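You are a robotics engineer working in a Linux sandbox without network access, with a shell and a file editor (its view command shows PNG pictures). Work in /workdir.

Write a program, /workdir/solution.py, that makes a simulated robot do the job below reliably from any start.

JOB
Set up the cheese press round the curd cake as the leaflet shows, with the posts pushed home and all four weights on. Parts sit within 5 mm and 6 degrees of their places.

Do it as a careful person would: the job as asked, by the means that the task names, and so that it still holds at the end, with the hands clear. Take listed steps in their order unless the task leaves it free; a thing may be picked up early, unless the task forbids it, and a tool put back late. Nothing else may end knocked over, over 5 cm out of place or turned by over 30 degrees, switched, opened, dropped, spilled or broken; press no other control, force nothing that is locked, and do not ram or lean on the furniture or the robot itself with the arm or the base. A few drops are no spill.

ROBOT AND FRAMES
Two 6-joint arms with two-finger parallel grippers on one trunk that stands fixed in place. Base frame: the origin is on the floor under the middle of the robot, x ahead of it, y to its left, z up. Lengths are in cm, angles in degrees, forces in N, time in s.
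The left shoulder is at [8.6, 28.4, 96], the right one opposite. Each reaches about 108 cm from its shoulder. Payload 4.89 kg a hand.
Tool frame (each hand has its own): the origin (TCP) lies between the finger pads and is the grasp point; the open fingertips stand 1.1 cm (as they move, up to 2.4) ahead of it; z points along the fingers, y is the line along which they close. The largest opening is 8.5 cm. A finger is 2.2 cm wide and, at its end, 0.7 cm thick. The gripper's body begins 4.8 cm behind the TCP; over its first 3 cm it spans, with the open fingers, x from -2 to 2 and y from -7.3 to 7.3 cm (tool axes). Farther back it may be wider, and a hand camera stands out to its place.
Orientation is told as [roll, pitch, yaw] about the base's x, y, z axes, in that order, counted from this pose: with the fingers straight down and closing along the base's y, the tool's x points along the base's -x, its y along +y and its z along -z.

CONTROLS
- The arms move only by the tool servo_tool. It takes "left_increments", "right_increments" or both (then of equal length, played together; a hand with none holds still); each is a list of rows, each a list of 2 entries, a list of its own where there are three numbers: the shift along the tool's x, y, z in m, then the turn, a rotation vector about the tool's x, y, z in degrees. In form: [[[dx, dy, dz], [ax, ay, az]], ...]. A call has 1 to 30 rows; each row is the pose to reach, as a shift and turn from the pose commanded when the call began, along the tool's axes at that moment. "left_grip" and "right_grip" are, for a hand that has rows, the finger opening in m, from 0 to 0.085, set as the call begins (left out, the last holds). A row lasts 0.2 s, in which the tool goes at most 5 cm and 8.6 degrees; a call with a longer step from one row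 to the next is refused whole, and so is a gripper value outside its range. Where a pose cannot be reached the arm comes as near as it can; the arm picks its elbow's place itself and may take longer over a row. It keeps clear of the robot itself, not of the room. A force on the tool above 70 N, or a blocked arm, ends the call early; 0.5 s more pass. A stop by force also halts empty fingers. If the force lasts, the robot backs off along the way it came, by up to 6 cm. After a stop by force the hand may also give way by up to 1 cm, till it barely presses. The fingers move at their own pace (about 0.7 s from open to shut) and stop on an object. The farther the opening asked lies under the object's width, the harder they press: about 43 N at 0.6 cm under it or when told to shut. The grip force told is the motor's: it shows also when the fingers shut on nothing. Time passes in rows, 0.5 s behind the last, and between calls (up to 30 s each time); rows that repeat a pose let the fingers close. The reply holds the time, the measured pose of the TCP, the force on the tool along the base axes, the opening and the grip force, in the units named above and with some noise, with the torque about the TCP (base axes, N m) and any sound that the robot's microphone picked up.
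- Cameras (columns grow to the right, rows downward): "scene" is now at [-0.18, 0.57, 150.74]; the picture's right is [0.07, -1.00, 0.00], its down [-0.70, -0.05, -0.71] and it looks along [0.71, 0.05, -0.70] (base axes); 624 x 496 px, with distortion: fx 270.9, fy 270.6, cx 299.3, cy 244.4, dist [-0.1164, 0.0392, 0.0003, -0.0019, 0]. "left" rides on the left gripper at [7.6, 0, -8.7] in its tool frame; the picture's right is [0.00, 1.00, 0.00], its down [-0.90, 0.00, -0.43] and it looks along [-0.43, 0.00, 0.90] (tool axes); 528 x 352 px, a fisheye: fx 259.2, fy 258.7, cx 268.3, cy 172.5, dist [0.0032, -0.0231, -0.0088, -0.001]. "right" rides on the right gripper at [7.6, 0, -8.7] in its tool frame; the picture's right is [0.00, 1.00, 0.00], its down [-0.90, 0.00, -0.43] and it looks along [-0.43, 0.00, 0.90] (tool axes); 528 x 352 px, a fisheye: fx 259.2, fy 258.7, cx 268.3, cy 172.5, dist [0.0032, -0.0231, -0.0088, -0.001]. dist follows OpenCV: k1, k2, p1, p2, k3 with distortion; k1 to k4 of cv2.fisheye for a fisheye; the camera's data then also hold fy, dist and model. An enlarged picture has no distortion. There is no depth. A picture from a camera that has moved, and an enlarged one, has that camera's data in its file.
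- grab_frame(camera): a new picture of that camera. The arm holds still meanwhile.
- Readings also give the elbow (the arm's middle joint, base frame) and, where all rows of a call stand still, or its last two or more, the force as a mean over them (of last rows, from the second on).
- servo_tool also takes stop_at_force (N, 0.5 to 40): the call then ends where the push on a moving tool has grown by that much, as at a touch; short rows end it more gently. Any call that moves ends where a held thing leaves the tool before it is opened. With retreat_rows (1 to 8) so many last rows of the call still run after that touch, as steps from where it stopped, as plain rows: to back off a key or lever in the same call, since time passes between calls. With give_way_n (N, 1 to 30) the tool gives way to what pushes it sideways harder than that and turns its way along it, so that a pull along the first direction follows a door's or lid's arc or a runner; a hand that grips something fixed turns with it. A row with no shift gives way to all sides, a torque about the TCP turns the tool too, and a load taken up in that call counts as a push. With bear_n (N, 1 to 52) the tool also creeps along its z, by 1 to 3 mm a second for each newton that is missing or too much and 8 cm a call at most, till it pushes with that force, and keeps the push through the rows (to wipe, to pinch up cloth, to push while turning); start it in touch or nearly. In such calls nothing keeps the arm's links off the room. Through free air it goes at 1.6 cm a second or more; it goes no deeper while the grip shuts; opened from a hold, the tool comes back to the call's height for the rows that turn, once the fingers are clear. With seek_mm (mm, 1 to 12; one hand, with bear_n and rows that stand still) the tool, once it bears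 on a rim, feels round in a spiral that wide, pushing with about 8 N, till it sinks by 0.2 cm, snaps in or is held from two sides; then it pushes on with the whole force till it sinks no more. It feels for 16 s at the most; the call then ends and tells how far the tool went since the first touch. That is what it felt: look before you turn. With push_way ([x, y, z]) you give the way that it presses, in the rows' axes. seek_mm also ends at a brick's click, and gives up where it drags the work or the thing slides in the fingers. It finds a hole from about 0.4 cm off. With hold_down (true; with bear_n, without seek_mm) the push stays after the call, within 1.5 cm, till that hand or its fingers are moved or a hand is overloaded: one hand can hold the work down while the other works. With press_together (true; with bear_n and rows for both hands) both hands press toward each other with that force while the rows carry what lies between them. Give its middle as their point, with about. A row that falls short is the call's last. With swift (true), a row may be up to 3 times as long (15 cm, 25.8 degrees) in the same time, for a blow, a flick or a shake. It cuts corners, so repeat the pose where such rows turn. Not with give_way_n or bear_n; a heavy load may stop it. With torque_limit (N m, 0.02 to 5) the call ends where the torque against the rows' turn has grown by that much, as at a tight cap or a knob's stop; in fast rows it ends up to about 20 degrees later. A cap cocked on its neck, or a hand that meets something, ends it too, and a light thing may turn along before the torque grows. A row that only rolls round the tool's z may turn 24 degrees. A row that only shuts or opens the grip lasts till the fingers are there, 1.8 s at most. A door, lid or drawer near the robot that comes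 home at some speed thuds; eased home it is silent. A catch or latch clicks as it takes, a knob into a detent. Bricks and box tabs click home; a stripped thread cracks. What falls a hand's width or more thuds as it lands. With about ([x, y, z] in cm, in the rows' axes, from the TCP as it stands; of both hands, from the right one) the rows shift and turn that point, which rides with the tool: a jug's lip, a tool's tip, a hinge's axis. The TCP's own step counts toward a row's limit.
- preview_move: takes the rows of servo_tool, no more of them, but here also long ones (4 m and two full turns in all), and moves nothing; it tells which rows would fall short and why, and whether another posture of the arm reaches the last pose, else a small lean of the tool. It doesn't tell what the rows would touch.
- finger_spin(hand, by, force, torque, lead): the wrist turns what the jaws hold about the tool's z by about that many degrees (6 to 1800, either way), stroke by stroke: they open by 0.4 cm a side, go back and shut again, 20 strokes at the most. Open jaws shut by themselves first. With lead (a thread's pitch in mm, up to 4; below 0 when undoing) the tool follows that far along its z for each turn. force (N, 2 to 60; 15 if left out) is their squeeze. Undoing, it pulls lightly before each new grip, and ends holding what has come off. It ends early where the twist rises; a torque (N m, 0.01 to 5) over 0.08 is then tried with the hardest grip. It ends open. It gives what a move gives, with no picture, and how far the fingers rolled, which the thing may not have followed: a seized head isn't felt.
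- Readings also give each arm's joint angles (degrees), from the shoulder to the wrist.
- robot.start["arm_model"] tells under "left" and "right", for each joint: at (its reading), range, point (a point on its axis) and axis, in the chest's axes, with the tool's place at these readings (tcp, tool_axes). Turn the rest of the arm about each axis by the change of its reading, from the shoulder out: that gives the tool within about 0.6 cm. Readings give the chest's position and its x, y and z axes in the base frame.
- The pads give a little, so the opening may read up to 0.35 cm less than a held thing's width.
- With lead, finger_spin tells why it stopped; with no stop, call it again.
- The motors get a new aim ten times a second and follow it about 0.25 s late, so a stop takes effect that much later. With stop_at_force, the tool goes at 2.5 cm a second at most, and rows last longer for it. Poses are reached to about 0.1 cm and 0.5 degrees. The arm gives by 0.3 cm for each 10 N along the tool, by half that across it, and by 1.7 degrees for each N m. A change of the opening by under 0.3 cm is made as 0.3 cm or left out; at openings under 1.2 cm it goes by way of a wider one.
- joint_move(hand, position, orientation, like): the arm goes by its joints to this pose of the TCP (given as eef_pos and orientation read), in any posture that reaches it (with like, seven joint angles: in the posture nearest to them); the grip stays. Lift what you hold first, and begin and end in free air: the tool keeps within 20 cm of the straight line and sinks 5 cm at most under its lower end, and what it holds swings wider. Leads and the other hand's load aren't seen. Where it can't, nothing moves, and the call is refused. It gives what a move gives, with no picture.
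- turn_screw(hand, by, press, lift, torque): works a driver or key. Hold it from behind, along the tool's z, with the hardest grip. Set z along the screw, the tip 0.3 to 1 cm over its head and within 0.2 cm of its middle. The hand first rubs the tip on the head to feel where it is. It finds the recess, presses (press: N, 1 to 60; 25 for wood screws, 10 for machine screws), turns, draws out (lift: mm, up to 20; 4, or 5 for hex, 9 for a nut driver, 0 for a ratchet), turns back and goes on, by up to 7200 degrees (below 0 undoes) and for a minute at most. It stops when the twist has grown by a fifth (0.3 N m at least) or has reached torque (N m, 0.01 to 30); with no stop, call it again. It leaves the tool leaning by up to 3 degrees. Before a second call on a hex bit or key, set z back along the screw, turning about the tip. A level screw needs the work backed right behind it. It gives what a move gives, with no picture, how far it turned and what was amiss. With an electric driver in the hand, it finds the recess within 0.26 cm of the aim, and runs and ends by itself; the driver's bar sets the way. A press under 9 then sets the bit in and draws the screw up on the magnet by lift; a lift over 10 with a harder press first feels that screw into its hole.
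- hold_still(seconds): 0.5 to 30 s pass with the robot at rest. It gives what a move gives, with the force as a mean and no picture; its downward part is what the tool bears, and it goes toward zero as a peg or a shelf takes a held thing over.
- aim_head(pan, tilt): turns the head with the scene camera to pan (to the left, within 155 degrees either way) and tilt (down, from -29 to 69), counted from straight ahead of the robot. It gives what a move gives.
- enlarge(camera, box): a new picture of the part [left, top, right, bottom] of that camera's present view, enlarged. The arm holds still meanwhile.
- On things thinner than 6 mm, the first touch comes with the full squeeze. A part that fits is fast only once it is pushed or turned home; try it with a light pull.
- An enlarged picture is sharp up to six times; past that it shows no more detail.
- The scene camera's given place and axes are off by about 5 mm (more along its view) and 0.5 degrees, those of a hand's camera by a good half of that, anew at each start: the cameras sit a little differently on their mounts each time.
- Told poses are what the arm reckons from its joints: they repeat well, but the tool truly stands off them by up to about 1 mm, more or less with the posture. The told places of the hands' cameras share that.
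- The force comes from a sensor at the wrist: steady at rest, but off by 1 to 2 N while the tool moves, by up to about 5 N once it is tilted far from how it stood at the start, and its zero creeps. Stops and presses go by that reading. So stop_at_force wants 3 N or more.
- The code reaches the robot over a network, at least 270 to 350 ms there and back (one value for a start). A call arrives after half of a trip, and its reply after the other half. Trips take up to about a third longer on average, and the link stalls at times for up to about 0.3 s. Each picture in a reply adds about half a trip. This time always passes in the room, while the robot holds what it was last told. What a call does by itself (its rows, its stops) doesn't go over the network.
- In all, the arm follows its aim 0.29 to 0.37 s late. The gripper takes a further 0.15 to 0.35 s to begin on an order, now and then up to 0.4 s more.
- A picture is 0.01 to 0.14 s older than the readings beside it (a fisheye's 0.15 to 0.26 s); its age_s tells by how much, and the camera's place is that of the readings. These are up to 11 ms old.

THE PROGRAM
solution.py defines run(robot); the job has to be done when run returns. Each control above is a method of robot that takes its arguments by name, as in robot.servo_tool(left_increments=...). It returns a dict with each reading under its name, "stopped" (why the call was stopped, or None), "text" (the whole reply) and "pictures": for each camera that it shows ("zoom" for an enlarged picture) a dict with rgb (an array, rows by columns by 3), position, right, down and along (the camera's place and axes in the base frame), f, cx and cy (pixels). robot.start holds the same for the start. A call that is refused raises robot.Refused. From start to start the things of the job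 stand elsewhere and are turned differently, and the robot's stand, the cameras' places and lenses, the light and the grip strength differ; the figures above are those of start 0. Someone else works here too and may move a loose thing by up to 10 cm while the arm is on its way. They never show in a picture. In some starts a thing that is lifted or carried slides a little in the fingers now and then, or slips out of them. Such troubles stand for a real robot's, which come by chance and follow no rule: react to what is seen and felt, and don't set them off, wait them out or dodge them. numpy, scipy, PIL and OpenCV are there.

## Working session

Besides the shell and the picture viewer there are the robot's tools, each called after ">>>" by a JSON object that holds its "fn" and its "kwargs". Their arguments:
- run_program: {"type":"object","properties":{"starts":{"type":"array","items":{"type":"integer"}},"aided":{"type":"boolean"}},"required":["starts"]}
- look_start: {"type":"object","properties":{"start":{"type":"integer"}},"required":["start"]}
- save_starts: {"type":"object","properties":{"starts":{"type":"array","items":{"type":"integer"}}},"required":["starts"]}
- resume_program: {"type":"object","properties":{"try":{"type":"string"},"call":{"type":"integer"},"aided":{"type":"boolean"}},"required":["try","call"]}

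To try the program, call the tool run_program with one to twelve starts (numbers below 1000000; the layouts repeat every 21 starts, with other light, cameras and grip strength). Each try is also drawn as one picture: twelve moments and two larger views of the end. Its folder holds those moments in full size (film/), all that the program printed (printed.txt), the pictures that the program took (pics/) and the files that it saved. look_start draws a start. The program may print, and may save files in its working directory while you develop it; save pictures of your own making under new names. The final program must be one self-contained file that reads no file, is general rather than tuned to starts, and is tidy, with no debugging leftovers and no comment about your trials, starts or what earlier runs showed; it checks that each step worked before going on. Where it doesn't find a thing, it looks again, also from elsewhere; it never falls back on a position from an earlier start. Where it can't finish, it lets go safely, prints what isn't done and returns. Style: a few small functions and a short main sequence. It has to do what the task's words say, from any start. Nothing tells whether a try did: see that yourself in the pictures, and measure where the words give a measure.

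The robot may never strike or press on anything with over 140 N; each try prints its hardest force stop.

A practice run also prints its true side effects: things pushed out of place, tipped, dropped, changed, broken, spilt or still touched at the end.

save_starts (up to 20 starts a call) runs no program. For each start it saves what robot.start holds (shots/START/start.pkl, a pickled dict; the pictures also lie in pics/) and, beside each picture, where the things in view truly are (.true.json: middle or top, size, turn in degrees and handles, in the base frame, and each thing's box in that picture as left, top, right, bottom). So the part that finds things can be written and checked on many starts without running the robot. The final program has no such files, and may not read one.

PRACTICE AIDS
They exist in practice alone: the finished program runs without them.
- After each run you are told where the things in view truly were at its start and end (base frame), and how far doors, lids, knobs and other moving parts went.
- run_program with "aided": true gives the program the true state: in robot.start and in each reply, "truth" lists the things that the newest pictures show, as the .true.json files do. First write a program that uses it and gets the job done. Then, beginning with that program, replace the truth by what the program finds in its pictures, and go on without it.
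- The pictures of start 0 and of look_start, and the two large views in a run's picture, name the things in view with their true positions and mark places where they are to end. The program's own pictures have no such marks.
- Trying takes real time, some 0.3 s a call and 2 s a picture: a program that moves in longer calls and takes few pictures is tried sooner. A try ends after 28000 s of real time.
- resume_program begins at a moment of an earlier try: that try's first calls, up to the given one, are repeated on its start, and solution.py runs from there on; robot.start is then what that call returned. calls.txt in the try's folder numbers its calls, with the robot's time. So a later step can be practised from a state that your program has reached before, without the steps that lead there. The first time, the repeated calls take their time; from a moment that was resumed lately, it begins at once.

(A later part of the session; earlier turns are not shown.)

```bash
cd /workdir && for s in 1 7 6; do echo == $s; grep 'found\|stock' runs/013_start$s/log.txt | grep -v 'found \(pan\|block\|small\|large\|foll\|board\|mould\|base\|sauc\)' | cut -c1-230 | head -24; done; echo; awk -F'[[ ]' '$2>=68' runs/013_start2/log.txt | grep -v '   look' | cut -c1-200
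```

```text
== 1
[11 15.1] found leaflet [115.91   0.72  86.95]
[11 15.1] found rack [86.65 42.64 74.08]
[11 15.1] found post [89.75 39.74 74.88]
[11 15.1] found post [89.75 39.74 74.88]
[11 15.1] found post [89.75 39.74 74.88]
[11 15.1] found post [89.75 39.74 74.88]
[11 15.1] found curd None
[37 114.5] found leaflet [114.87   0.74  86.46]
[37 114.5] found post [83.61 38.96 74.66]
[37 114.5] found post [83.61 38.96 74.66]
[37 114.5] found post [83.61 38.96 74.66]
[37 114.5] found post [83.61 38.96 74.66]
[37 114.5] found curd [99.69 13.73 73.91]
[70 220.4]    look 22 scene overview<take_stock 949
[71 220.4]    look 23 scene overview<take_stock 1088
[72 220.4]    look 24 scene overview<take_stock 956
[73 220.4]    look 25 left side_views<take_stock 280
[74 220.4]    look 26 right side_views<take_stock 192
[74 220.4] stock [('bas', 97), ('rac', 93), ('blo', 94), ('sma', 96), ('sma', 95), ('mou', 90), ('lar', 96), ('lar', 95), ('fol', 95), ('lea', 84), ('pos', 89), ('pos', 89), ('pos', 89), ('pos', 89), ('boa', 97), ('cur', 74), ('sa
[110 287.9]    look 41 scene overview<take_stock 949
[111 287.9]    look 42 scene overview<take_stock 1088
[112 287.9]    look 43 scene overview<take_stock 956
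[113 287.9]    look 44 left side_views<take_stock 278
[114 287.9]    look 45 right side_views<take_stock 192
== 7
[11 13.3] found leaflet None
[11 13.3] found rack [83.47 26.79 73.89]
[11 13.3] found post [80.8  23.5  74.69]
[11 13.3] found post [80.8  23.5  74.69]
[11 13.3] found post [80.8  23.5  74.69]
[11 13.3] found post [80.8  23.5  74.69]
[11 13.3] found curd None
[37 117.2] found leaflet [115.93 -10.11  86.94]
[37 117.2] found post [80.01 29.65 74.5 ]
[37 117.2] found post [80.01 29.65 74.5 ]
[37 117.2] found post [80.01 29.65 74.5 ]
[37 117.2] found post [80.01 29.65 74.5 ]
[37 117.2] found curd [98.19 31.38 73.79]
[66 205.9]    look 22 scene overview<take_stock 966
[67 205.9]    look 23 scene overview<take_stock 1105
[68 205.9]    look 24 scene overview<take_stock 961
[69 205.9]    look 25 left side_views<take_stock 255
[70 205.9]    look 26 right side_views<take_stock 227
[70 205.9] stock [('bas', 96), ('rac', 90), ('boa', 96), ('blo', 95), ('sma', 88), ('sma', 84), ('mou', 90), ('lar', 94), ('lar', 89), ('fol', 94), ('lea', 82), ('pos', 93), ('pos', 93), ('pos', 93), ('pos', 93), ('cur', 69), ('sa
== 6
[11 13.1] found leaflet [108.47 -22.25  86.88]
[11 13.1] found rack [87.23 30.2  74.27]
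[11 13.1] found post [87.89 26.   75.07]
[11 13.1] found post [87.89 26.   75.07]
[11 13.1] found post [87.89 26.   75.07]
[11 13.1] found post [87.89 26.   75.07]
[11 13.1] found curd [106.15   8.25  74.26]
[37 115.5] found leaflet [106.11 -22.74  87.39]
[37 115.5] found post [86.93 25.37 74.73]
[37 115.5] found post [86.93 25.37 74.73]
[37 115.5] found post [86.93 25.37 74.73]
[37 115.5] found post [86.93 25.37 74.73]
[37 115.5] found curd [103.93   7.63  74.38]
[70 223.3]    look 22 scene overview<take_stock 961
[71 223.3]    look 23 scene overview<take_stock 1101
[72 223.3]    look 24 scene overview<take_stock 966
[73 223.3]    look 25 left side_views<take_stock 270
[74 223.3]    look 26 right side_views<take_stock 232
[74 223.3] stock [('bas', 96), ('rac', 92), ('boa', 98), ('blo', 96), ('sma', 93), ('sma', 93), ('mou', 91), ('lar', 94), ('lar', 92), ('fol', 94), ('lea', 80), ('pos', 91), ('pos', 91), ('pos', 91), ('pos', 91), ('cur', 93), ('sa
[74 223.3] TROUBLE no way was found to bring the curd

[71 210.2] stock [('bas', 97), ('rac', 71), ('boa', 97), ('blo', 94), ('sma', 95), ('sma', 93), ('mou', 87), ('lar', 94), ('lar', 93), ('fol', 95), ('lea', 79), ('pos', 69), ('pos', 69), ('pos', 69), 
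[71 210.2] STEP curd left 39
[72 217.4]    . l 15 [44.04, 47.99, 112.01] [-0.1, -0.1, -119.0] F [-0.2, 0.1, -0.3] gap 8.48 0.1  
[73 219.7]    . l 5 [44.04, 47.99, 112.01] [0.0, -0.1, -119.0] F [-0.06, 0.07, -0.31] gap 7.28 0.0 {'left_grip': 0.073} 
[74 224.6]    . l 20 [99.49, 24.26, 84.88] [0.1, 38.7, -149.7] F [-2.4, -0.1, -0.7] gap 7.28 0.1  
[75 224.6] close_look curd [ 0.08 -0.02  0.02] curd ev81 err[ 0.11  0.1  -0.11]
[76 226.4]    . l 2 [99.59, 24.27, 84.9] [-0.5, 39.0, -150.5] F [-2.6, -0.2, -0.6] gap 7.28 0.0  
[77 230.9]    . l 18 [99.58, 24.3, 77.92] [-0.4, 39.0, -150.5] F [-2.3, -0.3, -1.1] gap 7.28 0.0 {'stop_at_force': 6} 
[78 230.9] close_look curd [ 0.06  0.07 -0.  ] curd ev76 err[ 0.17  0.18 -0.11]
[79 232.7]    . l 2 [99.69, 24.3, 77.89] [0.1, 38.7, -149.7] F [-2.8, -0.2, -1.0] gap 7.28 0.0  
[80 235.1]    . l 5 [99.67, 24.29, 77.84] [0.1, 38.7, -149.7] F [-2.37, -0.39, -0.18] gap 5.6 1.6 {'left_grip': 0.04650000000000001} ['stopped in row 5 (left hand): the held thing left the tool; the c
[81 236.7]    . l 9 [99.67, 24.26, 82.33] [0.2, 38.7, -149.6] F [-2.9, -0.2, -1.0] gap 4.68 0.0  ['stopped in row 5 (left hand): the held thing left the tool; the commanded pose is now the measured on
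[81 236.7] TROUBLE the left arm did not get to its goal: stopped in row 5 (left hand): the held thing left the tool; the commanded pose is now the measured one
[86 236.7] END cpu 63.229736283
```

```bash
cd /workdir && ls && wc -l src/*.py dev/*.py && cat src/1_parts.py src/2_view.py
```

```text
__pycache__
dev
pics
runs
shots
solution.py
src
start0
truth.py
  180 src/1_parts.py
  158 src/2_view.py
  111 src/3_find.py
   88 src/4_arm.py
  150 src/5_plan.py
  152 src/6_rig.py
  126 src/7_bench.py
  153 src/8_job.py
   16 dev/armchk.py
   19 dev/chk.py
   24 dev/col.py
   35 dev/dettest.py
   33 dev/dims.py
   33 dev/dims2.py
   18 dev/dims3.py
   18 dev/e1.py
   14 dev/e2.py
   50 dev/harness.py
   26 dev/lib.py
   10 dev/mont.py
   13 dev/ortho.py
   23 dev/plantest.py
    7 dev/resume.py
    7 dev/show.py
   10 dev/viz.py
   24 dev/x0.py
   18 dev/x1.py
   17 dev/x2.py
   33 dev/x3.py
 1566 total
"""Sets up the cheese press as its leaflet shows. Lengths are in cm, angles in degrees."""
import itertools

import cv2
import numpy as np
from scipy.sparse.csgraph import dijkstra
from scipy.spatial.transform import Rotation

UP = np.array([0.0, 0.0, 1.0])


class Trouble(Exception):
    """A step did not go as planned."""


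# ---------------------------------------------------------------- poses

def pose(position, rotation=np.eye(3)):
    T = np.eye(4)
    T[:3, :3], T[:3, 3] = rotation, position
    return T


def turn(axes, angles):
    return Rotation.from_euler(axes, angles, degrees=True).as_matrix()


def apply(T, points):
    return np.asarray(points) @ T[:3, :3].T + T[:3, 3]


def shifted(T, shift):
    return pose(T[:3, 3] + shift, T[:3, :3])


def heading(T):
    return np.degrees(np.arctan2(T[1, 0], T[0, 0]))


def lean(T):
    return np.degrees(np.arccos(np.clip(T[2, 2], -1, 1)))


def wrap(angle, period=360.0):
    return (angle + period / 2) % period - period / 2


def unit(v):
    return v / (np.linalg.norm(v, axis=-1, keepdims=True) + 1e-12)


def circle(radius, z, count=48, centre=(0, 0)):
    a = np.linspace(0, 2 * np.pi, count, endpoint=False)
    return np.c_[centre[0] + radius * np.cos(a), centre[1] + radius * np.sin(a), np.full(count, z)]


# ---------------------------------------------------------------- the parts

class Shape:
    """A turned profile of (radius, height) corners and/or a plate with four holes.

    The origin lies under the middle. The profile runs outward, up and back inward.
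    """
    CELL, FAR = 0.025, 9.0

    def __init__(self, colour, profile=(), plate=None, holes=None, studs=()):
        self.colour, self.plate, self.studs = colour, plate, studs
        self.profile = np.array(profile, float).reshape(-1, 2)
        self.holes = [(i * holes[0], j * holes[1]) for i in (-1, 1) for j in (-1, 1)] if holes else []
        self.bore = holes[2] if holes else 0
        self.radius, self.height = self.profile.max(0) if profile else (0, plate[2])
        self.extent = np.hypot(*plate[:2]) if plate else self.radius
        if profile:
            size = np.array([self.height + 2 * self.FAR, self.radius + self.FAR]) / self.CELL
            solid = np.zeros(size.astype(int), np.uint8)
            cv2.fillPoly(solid, [np.round((self.profile + [0, self.FAR]) / self.CELL).astype(np.int32)], 1)
            outside, inside = (cv2.distanceTransform(m, cv2.DIST_L2, 0) for m in (1 - solid, solid))
            self.field = (outside - inside) * self.CELL

    def distance(self, points):
        """Signed distance of points (own frame) from the surface, up to FAR."""
        distance = np.full(points.shape[:-1], self.FAR)
        if len(self.profile):
            row = np.clip((points[..., 2] + self.FAR) / self.CELL + 0.5, 0, len(self.field) - 1)
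            col = np.minimum(np.hypot(points[..., 0], points[..., 1]) / self.CELL + 0.5, self.field.shape[1] - 1)
            distance = self.field[row.astype(int), col.astype(int)]
        if self.plate:
            half = np.array(self.plate) * [1, 1, 0.5]
            beyond = np.abs(points - half * UP) - half
            box = np.linalg.norm(np.maximum(beyond, 0), axis=-1) + np.minimum(beyond.max(-1), 0)
            distance = np.minimum(distance, box)
        for stud in self.studs:
            distance = np.minimum(distance, np.linalg.norm(points - stud, axis=-1) - 0.65)
        return distance

    def skin(self):
        """Points spread over the outside."""
        if self.plate:
            x, y, z = self.plate
            return np.array(list(itertools.product(np.linspace(-x, x, 9), np.linspace(-y, y, 8), [0, z])))
        heights = np.linspace(0, self.height, int(self.height / 2) + 2)
        return np.vstack([circle(self.radius, z, int(4 + 3 * self.radius)) for z in heights] + [[0, 0, 0]])

    def edges(self, eye):
        """Points and tangents of the outlines and creases that face the eye (own frame)."""
        found = []

        def line(a, b):
            count = int(np.clip(np.linalg.norm(b - a) / 0.35, 2, 30))
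            steps = (np.arange(count)[:, None] + 0.5) / count
            found.append((a + steps * (b - a), np.tile(unit(b - a), (count, 1))))

        sides = np.roll(self.profile, -1, 0) - self.profile
        normals = unit(np.c_[sides[:, 1], -sides[:, 0]])
        for k, (r, z) in enumerate(self.profile):
            if r == 0:
                continue
            points = circle(r, z, 64 if r > 1.5 else 24)
            out = unit(points * [1, 1, 0])
            faces = [((n[0] * out + n[1] * UP) * (eye - points)).sum(1) > 0 for n in (normals[k - 1], normals[k])]
            crease = normals[k - 1] @ normals[k] < 0.6
            keep = (faces[0] != faces[1]) | (faces[0] & crease)
            found.append((points[keep], np.cross(UP, out)[keep]))
            if normals[k, 0] > 0.2 and np.linalg.norm(sides[k]) > 0.5:
                cosine = (r - normals[k, 1] / normals[k, 0] * (eye[2] - z)) / np.hypot(*eye[:2])
                for sign in (-1, 1) if abs(cosine) < 1 else ():
                    a = np.arctan2(eye[1], eye[0]) + sign * np.arccos(cosine)
                    line(*[np.array([p[0] * np.cos(a), p[0] * np.sin(a), p[1]])
                           for p in (self.profile[k], self.profile[k] + sides[k])])
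        if self.plate:
            corners = np.array([[1, 1, 1], [-1, 1, 1], [-1, -1, 1], [1, -1, 1]]) * self.plate
            for a, b in zip(corners, np.roll(corners, -1, 0)):
                line(a, b)
            for hole in self.holes:
                points = circle(self.bore, self.plate[2], 24, hole)
                found.append((points, np.cross(UP, unit(points - points.mean(0)))))
        return np.vstack([f[0] for f in found]), np.vstack([f[1] for f in found])


def tube(bore, radius, height):
    return [(bore, 0), (radius, 0), (radius, height), (bore, height)]


SHAPES = {
    "base": Shape("brown", plate=(8.8, 7.2, 3.2), holes=(6.6, 5.1, 0.72), studs=circle(5.5, 3.5, 4)),
    "pan": Shape("blue", [(0, 0), (5, 0), (5, 1.97), (4.7, 1.97), (4.7, 0.35), (2.93, 0.35), (2.8, 0.7), (0, 0.7)]),
    "curd": Shape("cream", [(0, 0), (2.45, 0), (2.8, 0.45), (2.8, 4.55), (2.45, 5), (0, 5)]),
    "mould": Shape("dark", tube(3.07, 3.36, 7.5)),
    "follower": Shape("yellow", [(0, 0), (2.75, 0), (2.95, 0.2), (2.95, 1.2), (0.89, 1.2),
                                 (0.89, 3.3), (0.7, 3.6), (0, 3.6)]),
    "block": Shape("green", tube(0.98, 1.99, 5)),
    "post": Shape("orange", [(0, 0), (0.4, 0), (0.7, 0.8), (0.7, 18.4), (0.35, 19.2), (0, 19.2)]),
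    "board": Shape("yellow", [(0, 1), (0.6, 1), (0.6, 11.5), (0.38, 12.2), (0, 12.2)],
                   plate=(8.8, 7.2, 1.6), holes=(6.6, 5.1, 0.77)),
    "large weight": Shape("dark", tube(0.72, 2.79, 2.73)),
    "small weight": Shape("red", tube(0.72, 2.29, 2.09)),
    "rack": Shape("orange", plate=(5.5, 5.5, 4.5), holes=(3.0, 3.0, 0.8)),
    "leaflet": Shape("white", plate=(15.3, 21.5, 0.1)),
    "saucer": Shape("white", [(0, 0), (3.5, 0), (5.2, 0.7), (0, 0.7)]),
}


class Part:
    def __init__(self, kind, T):
        self.kind, self.shape, self.T = kind, SHAPES[kind], T
        self.squash = np.eye(4)

    @property
    def at(self):
        return self.T[:3, 3]

    def point(self, x=0.0, y=0.0, z=0.0):
        return apply(self.T, [x, y, z])

    def skin(self):
        return apply(self.T, self.shape.skin())

    def distance(self, points):
        return self.shape.distance(apply(np.linalg.inv(self.T @ self.squash), points))


# ---------------------------------------------------------------- pictures and model fitting

class View:
    """A picture with its camera. `mount` is the camera's shared correction: turn (rad), shift."""

    def __init__(self, picture, mount, robot_balls):
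        self.data, self.mount, self.robot_balls = picture, mount, robot_balls
        self.rgb = np.asarray(picture["rgb"])
        self.told = pose(picture["position"], Rotation.from_matrix(
            np.c_[picture["right"], picture["down"], picture["along"]]).as_matrix())

    @property
    def T(self):
        return self.told @ pose(self.mount[3:], Rotation.from_rotvec(self.mount[:3]).as_matrix())

    @property
    def eye(self):
        return self.T[:3, 3]

    def project(self, points):
        c = self.data
        x, y, z = np.moveaxis(apply(np.linalg.inv(self.T), points), -1, 0)
        if c.get("model") == "fisheye":
            r = np.hypot(x, y) + 1e-9
            t = np.minimum(np.arctan2(r, z), 1.3)
            gain = t * np.polyval([*c["dist"][::-1], 1], t * t) / r
            x, y = x * gain, y * gain
        else:
            x, y = x / np.maximum(z, 1e-3), y / np.maximum(z, 1e-3)
            if c.get("model") == "radial":
                k1, k2, p1, p2, k3 = c["dist"]
                r2 = x * x + y * y
                gain = np.polyval([k3, k2, k1, 1], r2)
                x, y = (x * gain + 2 * p1 * x * y + p2 * (r2 + 2 * x * x),
                        y * gain + 2 * p2 * x * y + p1 * (r2 + 2 * y * y))
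        return np.stack([c["f"] * x + c["cx"], c.get("fy", c["f"]) * y + c["cy"]], -1)

    def covers(self, uv):
        height, width = self.rgb.shape[:2]
        inside = ((uv > 2) & (uv < [width - 3, height - 3])).all(-1)
        if self.data.get("model") == "fisheye":
            inside &= np.hypot(uv[..., 0] - self.data["cx"], uv[..., 1] - self.data["cy"]) < 0.95 * self.data["f"]
        return inside

    def pixels_per_cm(self, point):
        return np.linalg.norm(self.project(point + 0.1 * self.T[:3, 1]) - self.project(point)) * 10

    def sees(self, points, parts):
        """Which points are in the picture and hidden neither by the robot nor by these parts."""
        seen = self.covers(self.project(points))
        way, span = unit(self.eye - points), np.linalg.norm(self.eye - points, axis=1)
        centres, radii = self.robot_balls[:, :3] - self.eye, self.robot_balls[:, 3]
        along = -way @ centres.T
        off2 = (centres ** 2).sum(1) - along ** 2
        seen &= ~((off2 < radii ** 2) & (along > radii) & (along - radii < span[:, None])).any(1)
        for part in parts:
            size = np.hypot(part.shape.extent, part.shape.height / 2)
            to_middle = part.point(z=part.shape.height / 2) - points
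            mid = (to_middle * way).sum(1)
            near = seen & (mid > -size) & ((to_middle ** 2).sum(1) - mid ** 2 < size ** 2)
            steps = np.clip(mid[near, None] + np.arange(-size, size, 0.15), 0.1, span[near, None])
            rays = points[near, None] + steps[..., None] * way[near, None]
            seen[near] = (part.distance(rays) > -0.06).all(1)
        return seen

    def outline(self, part, others=()):
        """The part's visible edge points, their tangents and their normals in the picture."""
        T = part.T @ part.squash
        points, tangents = part.shape.edges(apply(np.linalg.inv(T), self.eye))
        points, tangents = apply(T, points), tangents @ T[:3, :3].T
        seen = self.sees(points, {part, *others})
        points, tangents = points[seen], tangents[seen]
        along = unit(self.project(points + 0.05 * tangents) - self.project(points))
        return points, along[:, ::-1] * [1, -1]


def sample(image, uv):
    flat = uv.reshape(-1, uv.shape[-2], 2).astype(np.float32)
    values = cv2.remap(image, flat, None, cv2.INTER_LINEAR, borderMode=cv2.BORDER_REPLICATE)
    return values.reshape(uv.shape[:-1] + image.shape[2:])


def edge_offsets(view, points, normals, reach):
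    """How far (px) along each normal the likeliest edge within reach (cm) lies, and its weight."""
    scale = view.pixels_per_cm(points.mean(0))
    half = max(2.0, reach * scale)
    blur = max(0.7, 0.025 * scale)
    image = cv2.GaussianBlur(np.log(view.rgb.astype(np.float32) + 25), (0, 0), blur)
    steps = np.linspace(-half - 1, half + 1, 41)
    lines = view.project(points)[:, None] + steps[:, None] * normals[:, None]
    profile = sum(sample(image, lines + side * blur * normals[:, None, ::-1] * [1, -1]) for side in (-1.5, 0, 1.5)) / 3
    slope = np.linalg.norm(np.gradient(profile, steps, axis=1), axis=2) * blur
    before, here, after = slope[:, :-2], slope[:, 1:-1], slope[:, 2:]
    strength = here / (here + 0.08) * ((here >= before) & (here > after))
    best = np.argmax(strength * np.exp(-(steps[1:-1] / half) ** 2), axis=1)
    a, b, c, weight = (v[np.arange(len(best)), best] for v in (before, here, after, strength))
    offset = steps[best + 1] + (steps[1] - steps[0]) * 0.5 * (a - c) / np.minimum(a - 2 * b + c, -1e-9)
    return offset, weight * (b > 0.025), scale


def edge_equations(view, part, others, reach):
    """Weighted linear equations for small moves of the part and of the camera's mount."""
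    points, normals = view.outline(part, others)
    if len(points) < 8:
        return None
    offset, weight, scale = edge_offsets(view, points, normals, reach)
    uv = view.project(points)
    gain = np.stack([((view.project(points + 0.01 * e) - uv) * normals).sum(1) for e in np.eye(3)], 1) * 100
    for_part = np.c_[np.cross(points - part.point(z=part.shape.height / 2), gain), gain]
    local, local_gain = apply(np.linalg.inv(view.T), points), gain @ view.T[:3, :3]
    for_mount = -np.c_[np.cross(local, local_gain), local_gain]
    noise = np.hypot(0.5, 0.3 * reach * scale)
    return for_part / noise, for_mount / noise, offset / noise, weight


def fit(freedoms, views, others=(), reaches=(0.5, 0.3, 0.2, 0.12, 0.12), mounts=(), play=0.4):
    """Moves parts, and the given camera mounts, until their edges lie on those in the views.

    freedoms maps each part to how far it may go: (lean, turn, shift along the table, up); play is the mounts'.
    """
    parts = list(freedoms)
    spread = np.concatenate(
        [[*np.radians([f[0], f[0], f[1] * bool(p.shape.plate)]), f[2], f[2], f[3]] for p, f in freedoms.items()]
        + [[play / 50] * 3 + [play] * 3] * len(mounts))
    moved = np.zeros(len(spread))
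    for reach in reaches:
        rows, offsets, weights = [np.zeros((0, len(spread)))], [[]], [[]]
        for view, (k, part) in itertools.product(views, enumerate(parts)):
            equations = edge_equations(view, part, [*parts, *others], reach)
            if equations:
                block = np.zeros((len(equations[2]), len(spread)))
                block[:, 6 * k:6 * k + 6] = equations[0]
                for m, mount in enumerate(mounts, len(parts)):
                    block[:, 6 * m:6 * m + 6] = equations[1] * (mount is view.mount)
                rows.append(block * spread), offsets.append(equations[2]), weights.append(equations[3])
        A, b, w = np.vstack(rows), np.concatenate(offsets), np.concatenate(weights)
        step = np.zeros(len(spread))
        for _ in range(6):
            Aw = A.T * (0.3 * w / (1 + (A @ step - b) ** 2))
            step = np.linalg.solve(Aw @ A + np.eye(len(spread)), Aw @ b - moved)
        moved += step
        moves = (step * spread).reshape(-1, 6)
        for part, move in zip(parts, moves):
            middle = part.point(z=part.shape.height / 2)
            part.T = pose(middle + move[3:], Rotation.from_rotvec(move[:3]).as_matrix()) @ shifted(part.T, -middle)
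        for mount, move in zip(mounts, moves[len(parts):]):
            mount += move


def support(view, part, others=(), reach=0.1):
    """The share of the part's visible edges that the picture bears out, and how many are visible."""
    points, normals = view.outline(part, others)
    if len(points) < 8:
        return 0.0, 0
    offset, weight, scale = edge_offsets(view, points, normals, 2 * reach)
    return np.mean((weight > 0) & (np.abs(offset) < max(1.0, reach * scale))), len(points)
```

```bash
cd /workdir && cat src/3_find.py src/4_arm.py
```

```text
# ---------------------------------------------------------------- finding things

# Bounds of log red/green, log green/blue and log brightness, against the table top's.
COLOURS = {"brown": ((0.15, 0.0, -1.3), (0.55, 0.35, -0.2)), "orange": ((0.08, 0.15, -0.8), (0.5, 0.6, 0.3)),
           "yellow": ((-0.16, 0.06, -0.2), (0.2, 0.55, 0.7)), "cream": ((-0.22, -0.12, 0.05), (0.05, 0.35, 0.9)),
           "white": ((-0.32, -0.32, 0.0), (-0.06, -0.04, 1.0)), "blue": ((-0.8, -0.6, -0.6), (-0.15, -0.17, 0.6)),
           "green": ((-1.0, -0.02, -1.2), (-0.28, 0.55, 0.3)), "red": ((0.3, -0.45, -1.3), (2.2, 0.12, 0.2)),
           "dark": ((-0.22, -0.32, -2.5), (0.14, 0.15, -0.38))}
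WORK_AREA = np.array([[58, -66], [114, 66]])


def grid(area, step, height):
    x, y = np.meshgrid(*(np.arange(low, high, step) for low, high in np.transpose(area)))
    return np.c_[x.ravel(), y.ravel(), np.full(x.size, height)]


def colour_match(view, colour, table, known):
    """1 where the picture has this colour, else 0; a little where a known thing shows."""
    image = np.log(cv2.GaussianBlur(view.rgb, (0, 0), 0.8) + 8.0) @ [[1, 0, 1 / 3], [-1, 1, 1 / 3], [0, -1, 1 / 3]]
    spots = grid(WORK_AREA + [[4, 8], [-10, -8]], 2.0, table)
    image -= np.median(sample(image, view.project(spots[view.sees(spots, ())])), axis=0)
    match = cv2.inRange(image, *COLOURS[colour]).astype(np.float32) / 255
    for part in known:
        outline = view.project(part.skin())
        if view.covers(outline).any():
            cv2.fillConvexPoly(match, cv2.convexHull(np.clip(outline, -3000, 3000).astype(np.int32)), 0.15)
    return match


def resting_poses(kind):
    """How a thing may stand on the table, at the origin."""
    if kind == "leaflet":
        return [pose(13 * UP, turn("yz", [-58, yaw])) for yaw in range(-20, 21, 2)]
    return [pose([0, 0, 0], turn("z", yaw)) for yaw in (range(0, 180, 4) if SHAPES[kind].plate else [0])]


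def colour_fill(view, match, shape, T, shifts):
    """How much more of the colour lies within the outline than round it, for each shift of the pose."""
    skin = shape.skin()
    spokes = skin - skin.mean(0)
    inner, outer = (sample(match, view.project(shifts[:, None] + apply(T, points))).mean(1)
                    for points in (skin - 0.2 * spokes, skin + unit(spokes) * (1 + shape.extent / 8)))
    return inner - 0.5 * outer


def colour_guesses(view, match, kind, table):
    """The few spots of the table on which the thing's colour suggests that it stands."""
    shape, rests = SHAPES[kind], resting_poses(kind)
    spots = grid(WORK_AREA + [[0, 0], [12 * (kind == "leaflet"), 0]], 0.6 + shape.extent / 15, table)
    spots = spots[view.covers(view.project(spots + apply(rests[0], shape.height / 2 * UP)))]
    scores = np.max([colour_fill(view, match, shape, T, spots) for T in rests[::8]], axis=0) if len(spots) else [0]
    guesses = []
    while len(guesses) < 4 and max(scores) > max(0.18, 0.5 * guesses[0][0] if guesses else 0):
        guesses.append((scores.max(), spots[scores.argmax()]))
        scores[np.linalg.norm(spots - guesses[-1][1], axis=1) < 1 + shape.extent] = 0
    return [spot for _, spot in guesses]


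def snap(view, kind, poses, known, span):
    """Of these poses, each shifted along the table by up to span, the one with the most edges in the picture."""
    scale = view.pixels_per_cm(poses[0][:3, 3])
    blur, step = max(0.8, 0.06 * scale), 0.25 + span / 40
    image = cv2.GaussianBlur(np.log(view.rgb.astype(np.float32) + 25), (0, 0), blur)
    down, right = np.gradient(image * blur, axis=(0, 1))
    slopes = [np.linalg.norm(np.cos(a) * right + np.sin(a) * down, axis=2) for a in np.arange(8) * np.pi / 8]
    square = np.ones((2 * int(step * scale / 2) + 1,) * 2, np.uint8)
    edges = np.array([cv2.dilate(s / (s + 0.06), square) - across / (across + 0.06)
                      for s, across in zip(slopes, slopes[4:] + slopes[:4])])
    shifts, best = grid([[-span, -span], [span, span]], step, 0), (-np.inf, poses[0])
    for T in poses:
        points, normals = view.outline(Part(kind, T), known)
        points, normals = points[::len(points) // 90 + 1], normals[::len(points) // 90 + 1]
        uv = view.project(shifts[:, None] + points)
        inside = view.covers(uv)
        col, row = np.moveaxis(np.round(uv * inside[..., None]).astype(int), -1, 0)
        way = np.round(np.arctan2(normals[:, 1], normals[:, 0]) * 8 / np.pi).astype(int) % 8
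        scores = (edges[way, row, col] * inside).sum(1) / (len(points) + 10)
        best = max(best, (scores.max(), shifted(T, shifts[scores.argmax()])), key=lambda pair: pair[0])
    return best[1]


def evidence(part, views, known, reach=0.15):
    """The share of the part's edges that the views bear out; less where little of it shows."""
    shares, counts = np.transpose([support(view, part, known, reach) for view in views])
    return shares @ counts / (counts.sum() + 15)


def refuted(part, views, known):
    """Whether the part should show plainly in the views, but does not."""
    shares, counts = np.transpose([support(view, part, known, 0.15) for view in views])
    return counts.sum() > 25 and shares @ counts < 0.6 * counts.sum()


def overlaps(part, others):
    return any(other.distance(part.skin()).min() < -0.5 for other in others)


def find(kind, views, table, known):
    """The thing of this kind, other than the known ones, that the views bear out best, or None."""
    best, found = 0.0, None
    shape, loose = SHAPES[kind], 5 * (kind in ("curd", "leaflet"))
    for view in views:
        match = colour_match(view, shape.colour, table, known)
        for spot in colour_guesses(view, match, kind, table):
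            part = Part(kind, snap(view, kind, [shifted(T, spot) for T in resting_poses(kind)], known, 2 + shape.extent / 6))
            fit({part: (loose, 3, 0.5, 0.2 + loose / 20)}, views, known, (0.6, 0.4, 0.3, 0.2))
            share, fill = evidence(part, views, known), colour_fill(view, match, shape, part.T, np.zeros((1, 3)))[0]
            if share > 0.55 and fill > 0.2 and share + 0.3 * fill > best and not overlaps(part, known):
                best, found = share + 0.3 * fill, part
    return found


# ---------------------------------------------------------------- the arms

FINGERS_DOWN = np.diag([-1.0, 1.0, -1.0])


def attitude(azimuth, tilt):
    """Fingers tilted from straight down toward the azimuth, with the camera on the upper side."""
    return turn("ZY", [azimuth, -tilt]) @ FINGERS_DOWN @ turn("z", 180)


def fingertip(gap):
    """How far the fingertips stand ahead of the TCP."""
    return np.interp(gap, [1.4, 3.0, 5.6, 7.0, 8.5], [2.43, 2.38, 2.08, 1.7, 1.1])


def hand_balls(gap):
    """Balls (x, y, z, radius) that fill the gripper and its camera, in the tool frame."""
    y, z = gap / 2, fingertip(gap)
    half = [(0.72, y + 0.36, z - 0.38, 0.4), (0, y + 0.36, z - 0.38, 0.4), (0.45, y + 0.7, z - 1.2, 0.7),
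            (0.3, y + 0.82, z - 2.2, 0.85), (0.3, y + 0.82, z - 3.2, 0.85), (0, 1, -6.8, 2), (0, 2.2, -8.8, 2)]
    half += list(np.linspace((1, y + 1.1, z - 4.5, 0.9), (1.1, 1.4, -8.2, 0.9), 4)[:3])
    half += list(np.linspace((0.7, y + 2.5, z - 5.2, 1.1), (0.7, 5.7 + 0.1 * gap, -8.4, 1.2), 4))
    balls = [np.multiply(b, [i, j, 1, 1]) for b in half for i in ((-1, 1) if b[0] else (1,)) for j in (-1, 1)]
    balls += [(*p, 1.4) for p in circle(2.6, -11.7, 8)]
    return np.array(balls + [(0, 0, -14.3, 4), (-4.3, 0, -9.8, 1.9), (-4.3, 0, -11.2, 1.9),
                             (8.1, 0, -10.3, 2), (5.3, 0, -11.6, 1)])


def between(A, B, shares):
    """Poses on the straight way from A to B."""
    shares = np.asarray(shares, float)[:, None]
    twist = Rotation.from_matrix(A[:3, :3].T @ B[:3, :3]).as_rotvec()
    poses = np.tile(np.eye(4), (len(shares), 1, 1))
    poses[:, :3, :3] = A[:3, :3] @ Rotation.from_rotvec(shares * twist).as_matrix()
    poses[:, :3, 3] = A[:3, 3] + shares * (B[:3, 3] - A[:3, 3])
    return poses


def separation(A, B):
    """Distance and angle between two poses."""
    return np.linalg.norm(B[:3, 3] - A[:3, 3]), np.degrees(Rotation.from_matrix(A[:3, :3].T @ B[:3, :3]).magnitude())


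class Linkage:
    """An arm's geometry, in the posture with the elbow up."""

    def __init__(self, model, chest):
        points, across = np.array(model["point"]), np.array(model["axis"][1])
        self.origin = chest + points[0]
        self.sides = (points - points[0]) @ across
        flat = points - self.sides[:, None] * across
        self.upper, self.fore = np.linalg.norm(np.diff(flat[2:5], axis=0), axis=1)
        self.wrist = abs((points[6] - points[5]) @ model["axis"][5])
        self.tool = abs((np.array(model["tcp"]) - points[5]) @ np.array(model["tool_axes"])[2])
        self.roll_limit = model["range"][6][1]

    def solve(self, poses):
        """For tool poses: spare reach (below 0: not reached), the last joint's angle, balls round the links."""
        x, z = poses[:, :3, 0], poses[:, :3, 2]
        hand = poses[:, :3, 3] - self.tool * z - self.origin
        span = np.maximum(np.hypot(hand[:, 0], hand[:, 1]), 20)
        a = np.arctan2(hand[:, 1], hand[:, 0]) - np.arcsin(self.sides[5] / span)
        ahead, across = np.c_[np.cos(a), np.sin(a), 0 * a], np.c_[-np.sin(a), np.cos(a), 0 * a]
        axis = unit(np.cross(z, across))
        wrist = hand - self.wrist * axis - self.sides[5] * across
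        length = np.linalg.norm(wrist, axis=1)
        opening = np.arccos(np.clip((self.upper ** 2 + length ** 2 - self.fore ** 2) / (2 * self.upper * length), -1, 1))
        rise = (np.arcsin(wrist[:, 2] / length) + opening)[:, None]
        elbow = self.upper * (np.cos(rise) * ahead + np.sin(rise) * UP)
        roll = np.degrees(np.arctan2((np.cross(-axis, x) * z).sum(1), -(axis * x).sum(1)))
        fine = ((np.abs(roll) < self.roll_limit - 3) & (np.abs((z * across).sum(1)) < 0.9) & (length > 30)
                & ((axis * ahead).sum(1) > -0.2))
        spare = np.where(fine, self.upper + self.fore - 0.3 - length, -1)
        shoulder, offset, joint = self.sides[1] * across, self.sides[3] * across, hand - self.wrist * axis
        links = [(shoulder, elbow + shoulder, 5.8, 7), (elbow + shoulder, elbow, 6.2, 3),
                 (elbow + offset, wrist + offset, 4.4, 14), (wrist - 2 * offset, joint, 4.4, 6),
                 (joint - 2.5 * axis, hand, 4.4, 6), (hand - 2.5 * z, hand + 7 * z, 4.3, 5)]
        centres = np.concatenate([np.linspace(p, q, n, axis=1) for p, q, _, n in links], 1) + self.origin
        radii = np.concatenate([[r] * n for _, _, r, n in links])
        return spare, roll, centres, radii

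    def balls(self, poses, carried, padding=0.0):
        """Centres and radii of the links' balls and of balls that ride on the tool."""
        centres, radii = self.solve(poses)[2:]
        riding = carried[:, :3] @ poses[:, :3, :3].transpose(0, 2, 1) + poses[:, None, :3, 3]
        return np.concatenate([centres, riding], 1), np.r_[radii + padding, carried[:, 3]]
```

```bash
cd /workdir && cat src/5_plan.py src/6_rig.py
```

```text
# ---------------------------------------------------------------- planning

# Width between the fingers, height of their lowest corner on the part, and distance from its middle.
GRIPS = {"pan": (0.3, 0.75, 4.85), "curd": (5.6, 1.7, 0), "mould": (6.72, 4.0, 0), "follower": (1.78, 1.6, 0),
         "block": (3.98, 2.3, 0), "post": (1.4, 14.6, 0), "board": (1.2, 7.6, 0),
         "large weight": (5.58, 0.3, 0), "small weight": (4.58, 0.3, 0)}
TILTS = (15, 24, 32, 39, 46, 53, 60)
LIFT = 7.0
MARGIN = 1.0


def opening(kind, play=1.7):
    return min(GRIPS[kind][0] + play, 8.5)


def grasps(kind):
    """Tool poses in the part's frame, with their style (tilt, side) and azimuth."""
    width, low, reach = GRIPS[kind]
    found = []
    for tilt, side, azimuth in itertools.product(TILTS, {-reach, reach}, range(0, 360, 6)):
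        R = attitude(azimuth, tilt)
        height = low + 1.3 * abs(R[2, 2]) + 1.1 * abs(R[2, 0])
        found.append((pose(height * UP + side * R[:, 1] - (fingertip(width) - 1.3) * R[:, 2], R), tilt, side, azimuth))
    return [np.array(column) for column in zip(*found)]


def carried_balls(kind, grasp):
    """The hand's balls together with the skin of the part that it holds (grasp: the tool in the part's frame)."""
    skin = apply(np.linalg.inv(grasp), SHAPES[kind].skin())
    return np.vstack([hand_balls(GRIPS[kind][0]), np.c_[skin, np.zeros(len(skin))]])


class Room:
    """What an arm has to keep clear of: the table, the things on it and whatever stands behind them."""

    def __init__(self, table, back, parts):
        self.table, self.back, self.parts = table, back, list(parts)

    def without(self, *parts):
        return Room(self.table, self.back, [p for p in self.parts if p not in parts])

    def plus(self, *parts):
        return Room(self.table, self.back, [*self.parts, *parts])

    def clearance(self, arm, poses, balls):
        """The least gap to anything at each tool pose, up to 3; -1 where the pose is out of reach."""
        least = np.where(arm.solve(poses)[0] > 0, 3.0, -1.0)
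        reached = least > 0
        centres, radii = arm.balls(poses[reached], balls, padding=0.3)
        gaps = np.minimum(centres[..., 2] - self.table + 1.5 * (radii < 1), self.back - centres[..., 0]) - radii
        for part in self.parts:
            middle = part.point(z=part.shape.height / 2)
            size = np.hypot(part.shape.extent, part.shape.height / 2) + 3
            near = ((centres - middle) ** 2).sum(-1) < (size + radii) ** 2
            distance = np.full(near.shape, np.inf)
            distance[near] = part.distance(centres[near])
            gaps = np.minimum(gaps, distance - radii)
        least[reached] = np.minimum(gaps.min(1), 3.0)
        return least

    def is_free(self, arm, A, B, balls, margin=MARGIN):
        distance, angle = separation(A, B)
        poses = between(A, B, np.linspace(0, 1, int(distance / 1.2 + angle / 3) + 3))
        return (self.clearance(arm, poses, balls) >= margin).all()

    def route(self, arm, start, goal, balls):
        """The shortest free way found from start to goal, as a list of poses, or None."""
        margin = min(MARGIN, *(self.clearance(arm, np.array([start, goal]), balls) - 0.15))
        if margin < -0.5:
            return None
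        if self.is_free(arm, start, goal, balls, margin):
            return [goal]
        rng = np.random.default_rng(0)
        nodes = between(start, goal, np.clip(rng.uniform(-0.2, 1.2, 300), 0, 1))
        nodes[:, :3, 3] += rng.normal([-4, 0, 0], [8, 8, 0], (300, 3)) + rng.uniform(0, 22, (300, 1)) * UP
        nodes[:, :3, :3] = turn("z", rng.normal(0, 8, (300, 1))) @ nodes[:, :3, :3]
        nodes = np.concatenate([[shifted(T, rise * UP) for T in (start, goal) for rise in (3, 7, 12, 18)], nodes])
        nodes = np.concatenate([[start, goal], nodes[self.clearance(arm, nodes, balls) > 1.5][:70]])
        cost = np.linalg.norm(nodes[:, None, :3, 3] - nodes[:, :3, 3], axis=2) + 4
        cost[0, 1] = cost[1, 0] = np.inf
        checked = set()
        while len(checked) < 250:
            length, before = dijkstra(cost, indices=0, return_predecessors=True)
            if np.isinf(length[1]):
                break
            way = [1]
            while way[0] != 0:
                way.insert(0, before[way[0]])
            for a, b in zip(way, way[1:]):
                if (a, b) not in checked:
                    checked.add((a, b))
                    if not self.is_free(arm, nodes[a], nodes[b], balls, margin):
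                        cost[a, b] = cost[b, a] = np.inf
                        break
            else:
                return [nodes[k] for k in way[1:]]
        return None


def stance_costs(room, arm, part, tools, rise):
    """How awkward each tool pose on the part is, when it is entered and left from `rise` above; inf if unfit."""
    room, balls = room.plus(part), hand_balls(opening(part.kind))
    gap, spare = np.full(len(tools), 3.0), np.full(len(tools), 6.0)
    for height in np.linspace(0, rise, int(rise / 2.5) + 2):
        fit_so_far = gap > 0.3
        poses = tools[fit_so_far] + pose(height * UP) - np.eye(4)
        own = Room(-np.inf, np.inf, [part]).clearance(arm, poses, balls)
        rest = room.without(part).clearance(arm, poses, balls)
        gap[fit_so_far] = np.minimum(gap[fit_so_far], np.where(own > 0.3, rest, -1))
        spare[fit_so_far] = np.minimum(spare[fit_so_far], arm.solve(poses)[0])
    roll = np.abs(arm.solve(tools)[1])
    cost = 3 / np.maximum(gap, 0.1) + 2 / (np.maximum(spare, 0) + 0.5) + 6 / np.maximum(arm.roll_limit - 3 - roll, 1)
    return np.where(gap > 0.3, cost + (180 - roll) / 90, np.inf)


def plan_taking(room, arms, part, goal, rise):
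    """The arm and the grasp (part's frame) that best bring the part to the goal, entered from `rise` above."""
    room = room.without(part)
    local, tilt, side, azimuth = grasps(part.kind)
    alike = (tilt[:, None] == tilt) & (side[:, None] == side)
    if part.shape.plate:
        alike &= (azimuth[:, None] - azimuth) % 180 == 0
    options = []
    for arm in arms:
        taking = stance_costs(room, arm, part, part.T @ local, LIFT)
        setting = stance_costs(room, arm, Part(part.kind, goal), goal @ local, rise)
        twist = np.abs(arm.solve(part.T @ local)[1][:, None] - arm.solve(goal @ local)[1])
        cost = np.where(alike & (twist < 150), taking[:, None] + setting + twist / 150 + abs(tilt - 39) / 15, np.inf)
        options += [(cost[i, j], i, j, arm) for i, j in enumerate(cost.argmin(1)) if np.isfinite(cost[i, j])]
    for _, i, j, arm in sorted(options, key=lambda option: option[0])[:40:3]:
        take, leave = shifted(part.T @ local[i], LIFT * UP), shifted(goal @ local[j], rise * UP)
        if room.route(arm, take, leave, carried_balls(part.kind, local[i])):
            return arm, local[i]
    return None


def plan_setting(room, arm, part, grasp, goal, rise):
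    """How the held part is best turned about the upright at the goal, and the way to `rise` above it."""
    room = room.without(part)
    spins = np.array([pose([0, 0, 0], turn("z", a)) for a in range(0, 360, 180 if part.shape.plate else 6)])
    tools = goal @ spins @ grasp
    cost = stance_costs(room, arm, Part(part.kind, goal), tools, rise) + np.abs(arm.solve(tools)[1] - arm.roll()) / 150
    for k in np.argsort(cost)[:12]:
        way = np.isfinite(cost[k]) and room.route(arm, arm.T, shifted(tools[k], rise * UP), carried_balls(part.kind, grasp))
        if way:
            return spins[k], way
    return None



# ---------------------------------------------------------------- driving the robot

CAMERA_PLACE = np.array([7.6, 0.0, -8.65])
CAMERA_AXES = np.array([[0, -0.903, -0.43], [1, 0, 0], [0, -0.43, 0.903]])


def eased(distance, angle, stride):
    """Shares of a straight move, one to a row, that start and end slowly."""
    for count in itertools.count(1):
        speeds = np.minimum(np.minimum(np.arange(1, count + 1), np.arange(count, 0, -1)), 3)
        if max(distance / stride, angle / 7.5) * speeds.max() <= speeds.sum():
            return np.cumsum(speeds) / speeds.sum()


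class Arm(Linkage):
    def __init__(self, rig, name):
        super().__init__(rig.reading["arm_model"][name], np.array(rig.reading["chest position"]))
        self.rig, self.name = rig, name
        self.home = np.array([44.0, np.sign(self.origin[1]) * 48, 112.0])
        self.asked_gap = self.gap

    def read(self, what):
        return np.array(self.rig.reading[f"{self.name}_{what}"], float)

    @property
    def T(self):
        return pose(self.read("eef_pos"), turn("xyz", self.read("orientation")) @ FINGERS_DOWN)

    @property
    def gap(self):
        return float(self.read("finger_gap"))

    @property
    def holds(self):
        return self.gap > self.asked_gap + 0.07 and self.read("gripper_force") > 0.8

    def roll(self, T=None):
        """The last joint's angle at a tool pose, or now."""
        return self.solve((self.T if T is None else T)[None])[1][0]

    def servo(self, poses, gap=None, **options):
        """One call through these poses. Returns why it stopped early, or None."""
        steps = np.linalg.inv(self.T) @ np.array(poses)
        turns = Rotation.from_matrix(steps[:, :3, :3]).as_rotvec(degrees=True)
        options[f"{self.name}_increments"] = np.stack([steps[:, :3, 3] / 100, turns], 1).tolist()
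        if gap is not None:
            self.asked_gap, options[f"{self.name}_grip"] = gap, gap / 100
        return self.rig.call("servo_tool", **options)["stopped"]

    def move(self, goal, stride=4.0):
        """A straight move, `stride` to a row at most."""
        for _ in range(12):
            poses = between(self.T, goal, [*eased(*separation(self.T, goal), stride), 1])
            stopped = self.servo(poses[:30])
            if not stopped and len(poses) <= 30:
                return
            if stopped and not ("left the tool" in stopped and self.holds):
                break
        raise Trouble(f"the {self.name} arm did not get to its goal: {stopped}")

    def travel(self, way, stride=4.0):
        for goal in way:
            self.move(goal, stride)

    def rise(self, height):
        self.move(shifted(self.T, height * UP), 1.2)

    def settle(self, goal):
        """Corrects what a move left over."""
        for _ in range(3):
            distance, angle = separation(self.T, goal)
            if distance > 0.08 or angle > 0.45:
                self.move(goal, 2.0)

    def lower(self, depth, force, stride):
        """Goes straight down, `stride` to a row, but no farther than till the push has grown by force."""
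        top = self.T
        poses = [shifted(top, -d * UP) for d in np.linspace(0, depth, int(abs(depth) / stride) + 2)[1:]]
        for k in range(0, len(poses), 30):
            if self.servo(poses[k:k + 30], stop_at_force=force):
                break

    def grip(self, gap):
        self.servo([self.T] * 5, gap)

    def parked(self, roll):
        """The home pose, fingers down, with the last joint at this angle."""
        T = pose(self.home, FINGERS_DOWN)
        return T @ pose([0, 0, 0], turn("z", roll - self.roll(T)))

    def roll_to(self, roll):
        self.travel([self.parked(r) for r in np.linspace(self.roll(), roll, int(abs(roll - self.roll()) / 150) + 2)[1:]])

    def watch(self, point):
        """From home, turns the camera on the point, so that it sees it from the side."""
        way = point - self.home
        T = pose(self.home, turn("ZY", [np.degrees(np.arctan2(way[1], way[0])), -45]) @ FINGERS_DOWN)
        if separation(self.T, T)[1] > 5:
            self.roll_to(self.roll(T))
            self.move(T)


class Rig:
    """The robot: its arms, its cameras and its newest readings."""

    def __init__(self, robot):
        self.robot, self.reading = robot, dict(robot.start)
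        self.arms = [Arm(self, "left"), Arm(self, "right")]
        self.mounts = {name: np.zeros(6) for name in ("left", "right", "scene")}
        self.lenses, self.snaps = dict(robot.start["pictures"]), 0

    def call(self, control, **arguments):
        try:
            reply = getattr(self.robot, control)(**arguments)
        except self.robot.Refused as refusal:
            raise Trouble(f"{control} was refused: {refusal}") from refusal
        self.reading.update(reply)
        self.snaps += "snap" in str(reply.get("heard"))
        return reply

    def view(self, camera, picture):
        balls = []
        for arm in self.arms:
            centres, radii = arm.balls(arm.T[None], hand_balls(arm.gap))
            balls.append(np.c_[centres[0], radii + 0.15])
            if arm.name == camera:
                picture = {**picture, "position": apply(arm.T, CAMERA_PLACE)}
        return View(picture, self.mounts[camera], np.vstack(balls))

    def sight(self, camera):
        """What the camera takes in as it stands now, without a new picture."""
        picture = self.lenses[camera]
        for arm in self.arms:
            if arm.name == camera:
                picture = {**picture, **dict(zip(("right", "down", "along"), (arm.T[:3, :3] @ CAMERA_AXES).T))}
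        return self.view(camera, picture)

    def aim_head(self, pan, tilt):
        self.call("aim_head", pan=pan, tilt=tilt)
        self.lenses["scene"] = self.call("grab_frame", camera="scene")["pictures"]["scene"]

    def look(self, camera, points):
        """An enlarged picture that holds these points as far as the camera takes them in."""
        sight = self.sight(camera)
        size = np.array(sight.rgb.shape[1::-1])
        uv = sight.project(np.asarray(points))
        half = np.clip(np.ptp(uv, axis=0) / 2 + 5, size / 11, size * [0.38, 0.5])
        middle = np.clip((uv.min(0) + uv.max(0)) / 2, half + size * [0.06, 0], size * [0.94, 1] - half)
        box = [int(v) for v in (*(middle - half), *(middle + half))]
        return self.view(camera, self.call("enlarge", camera=camera, box=box)["pictures"]["zoom"])
```

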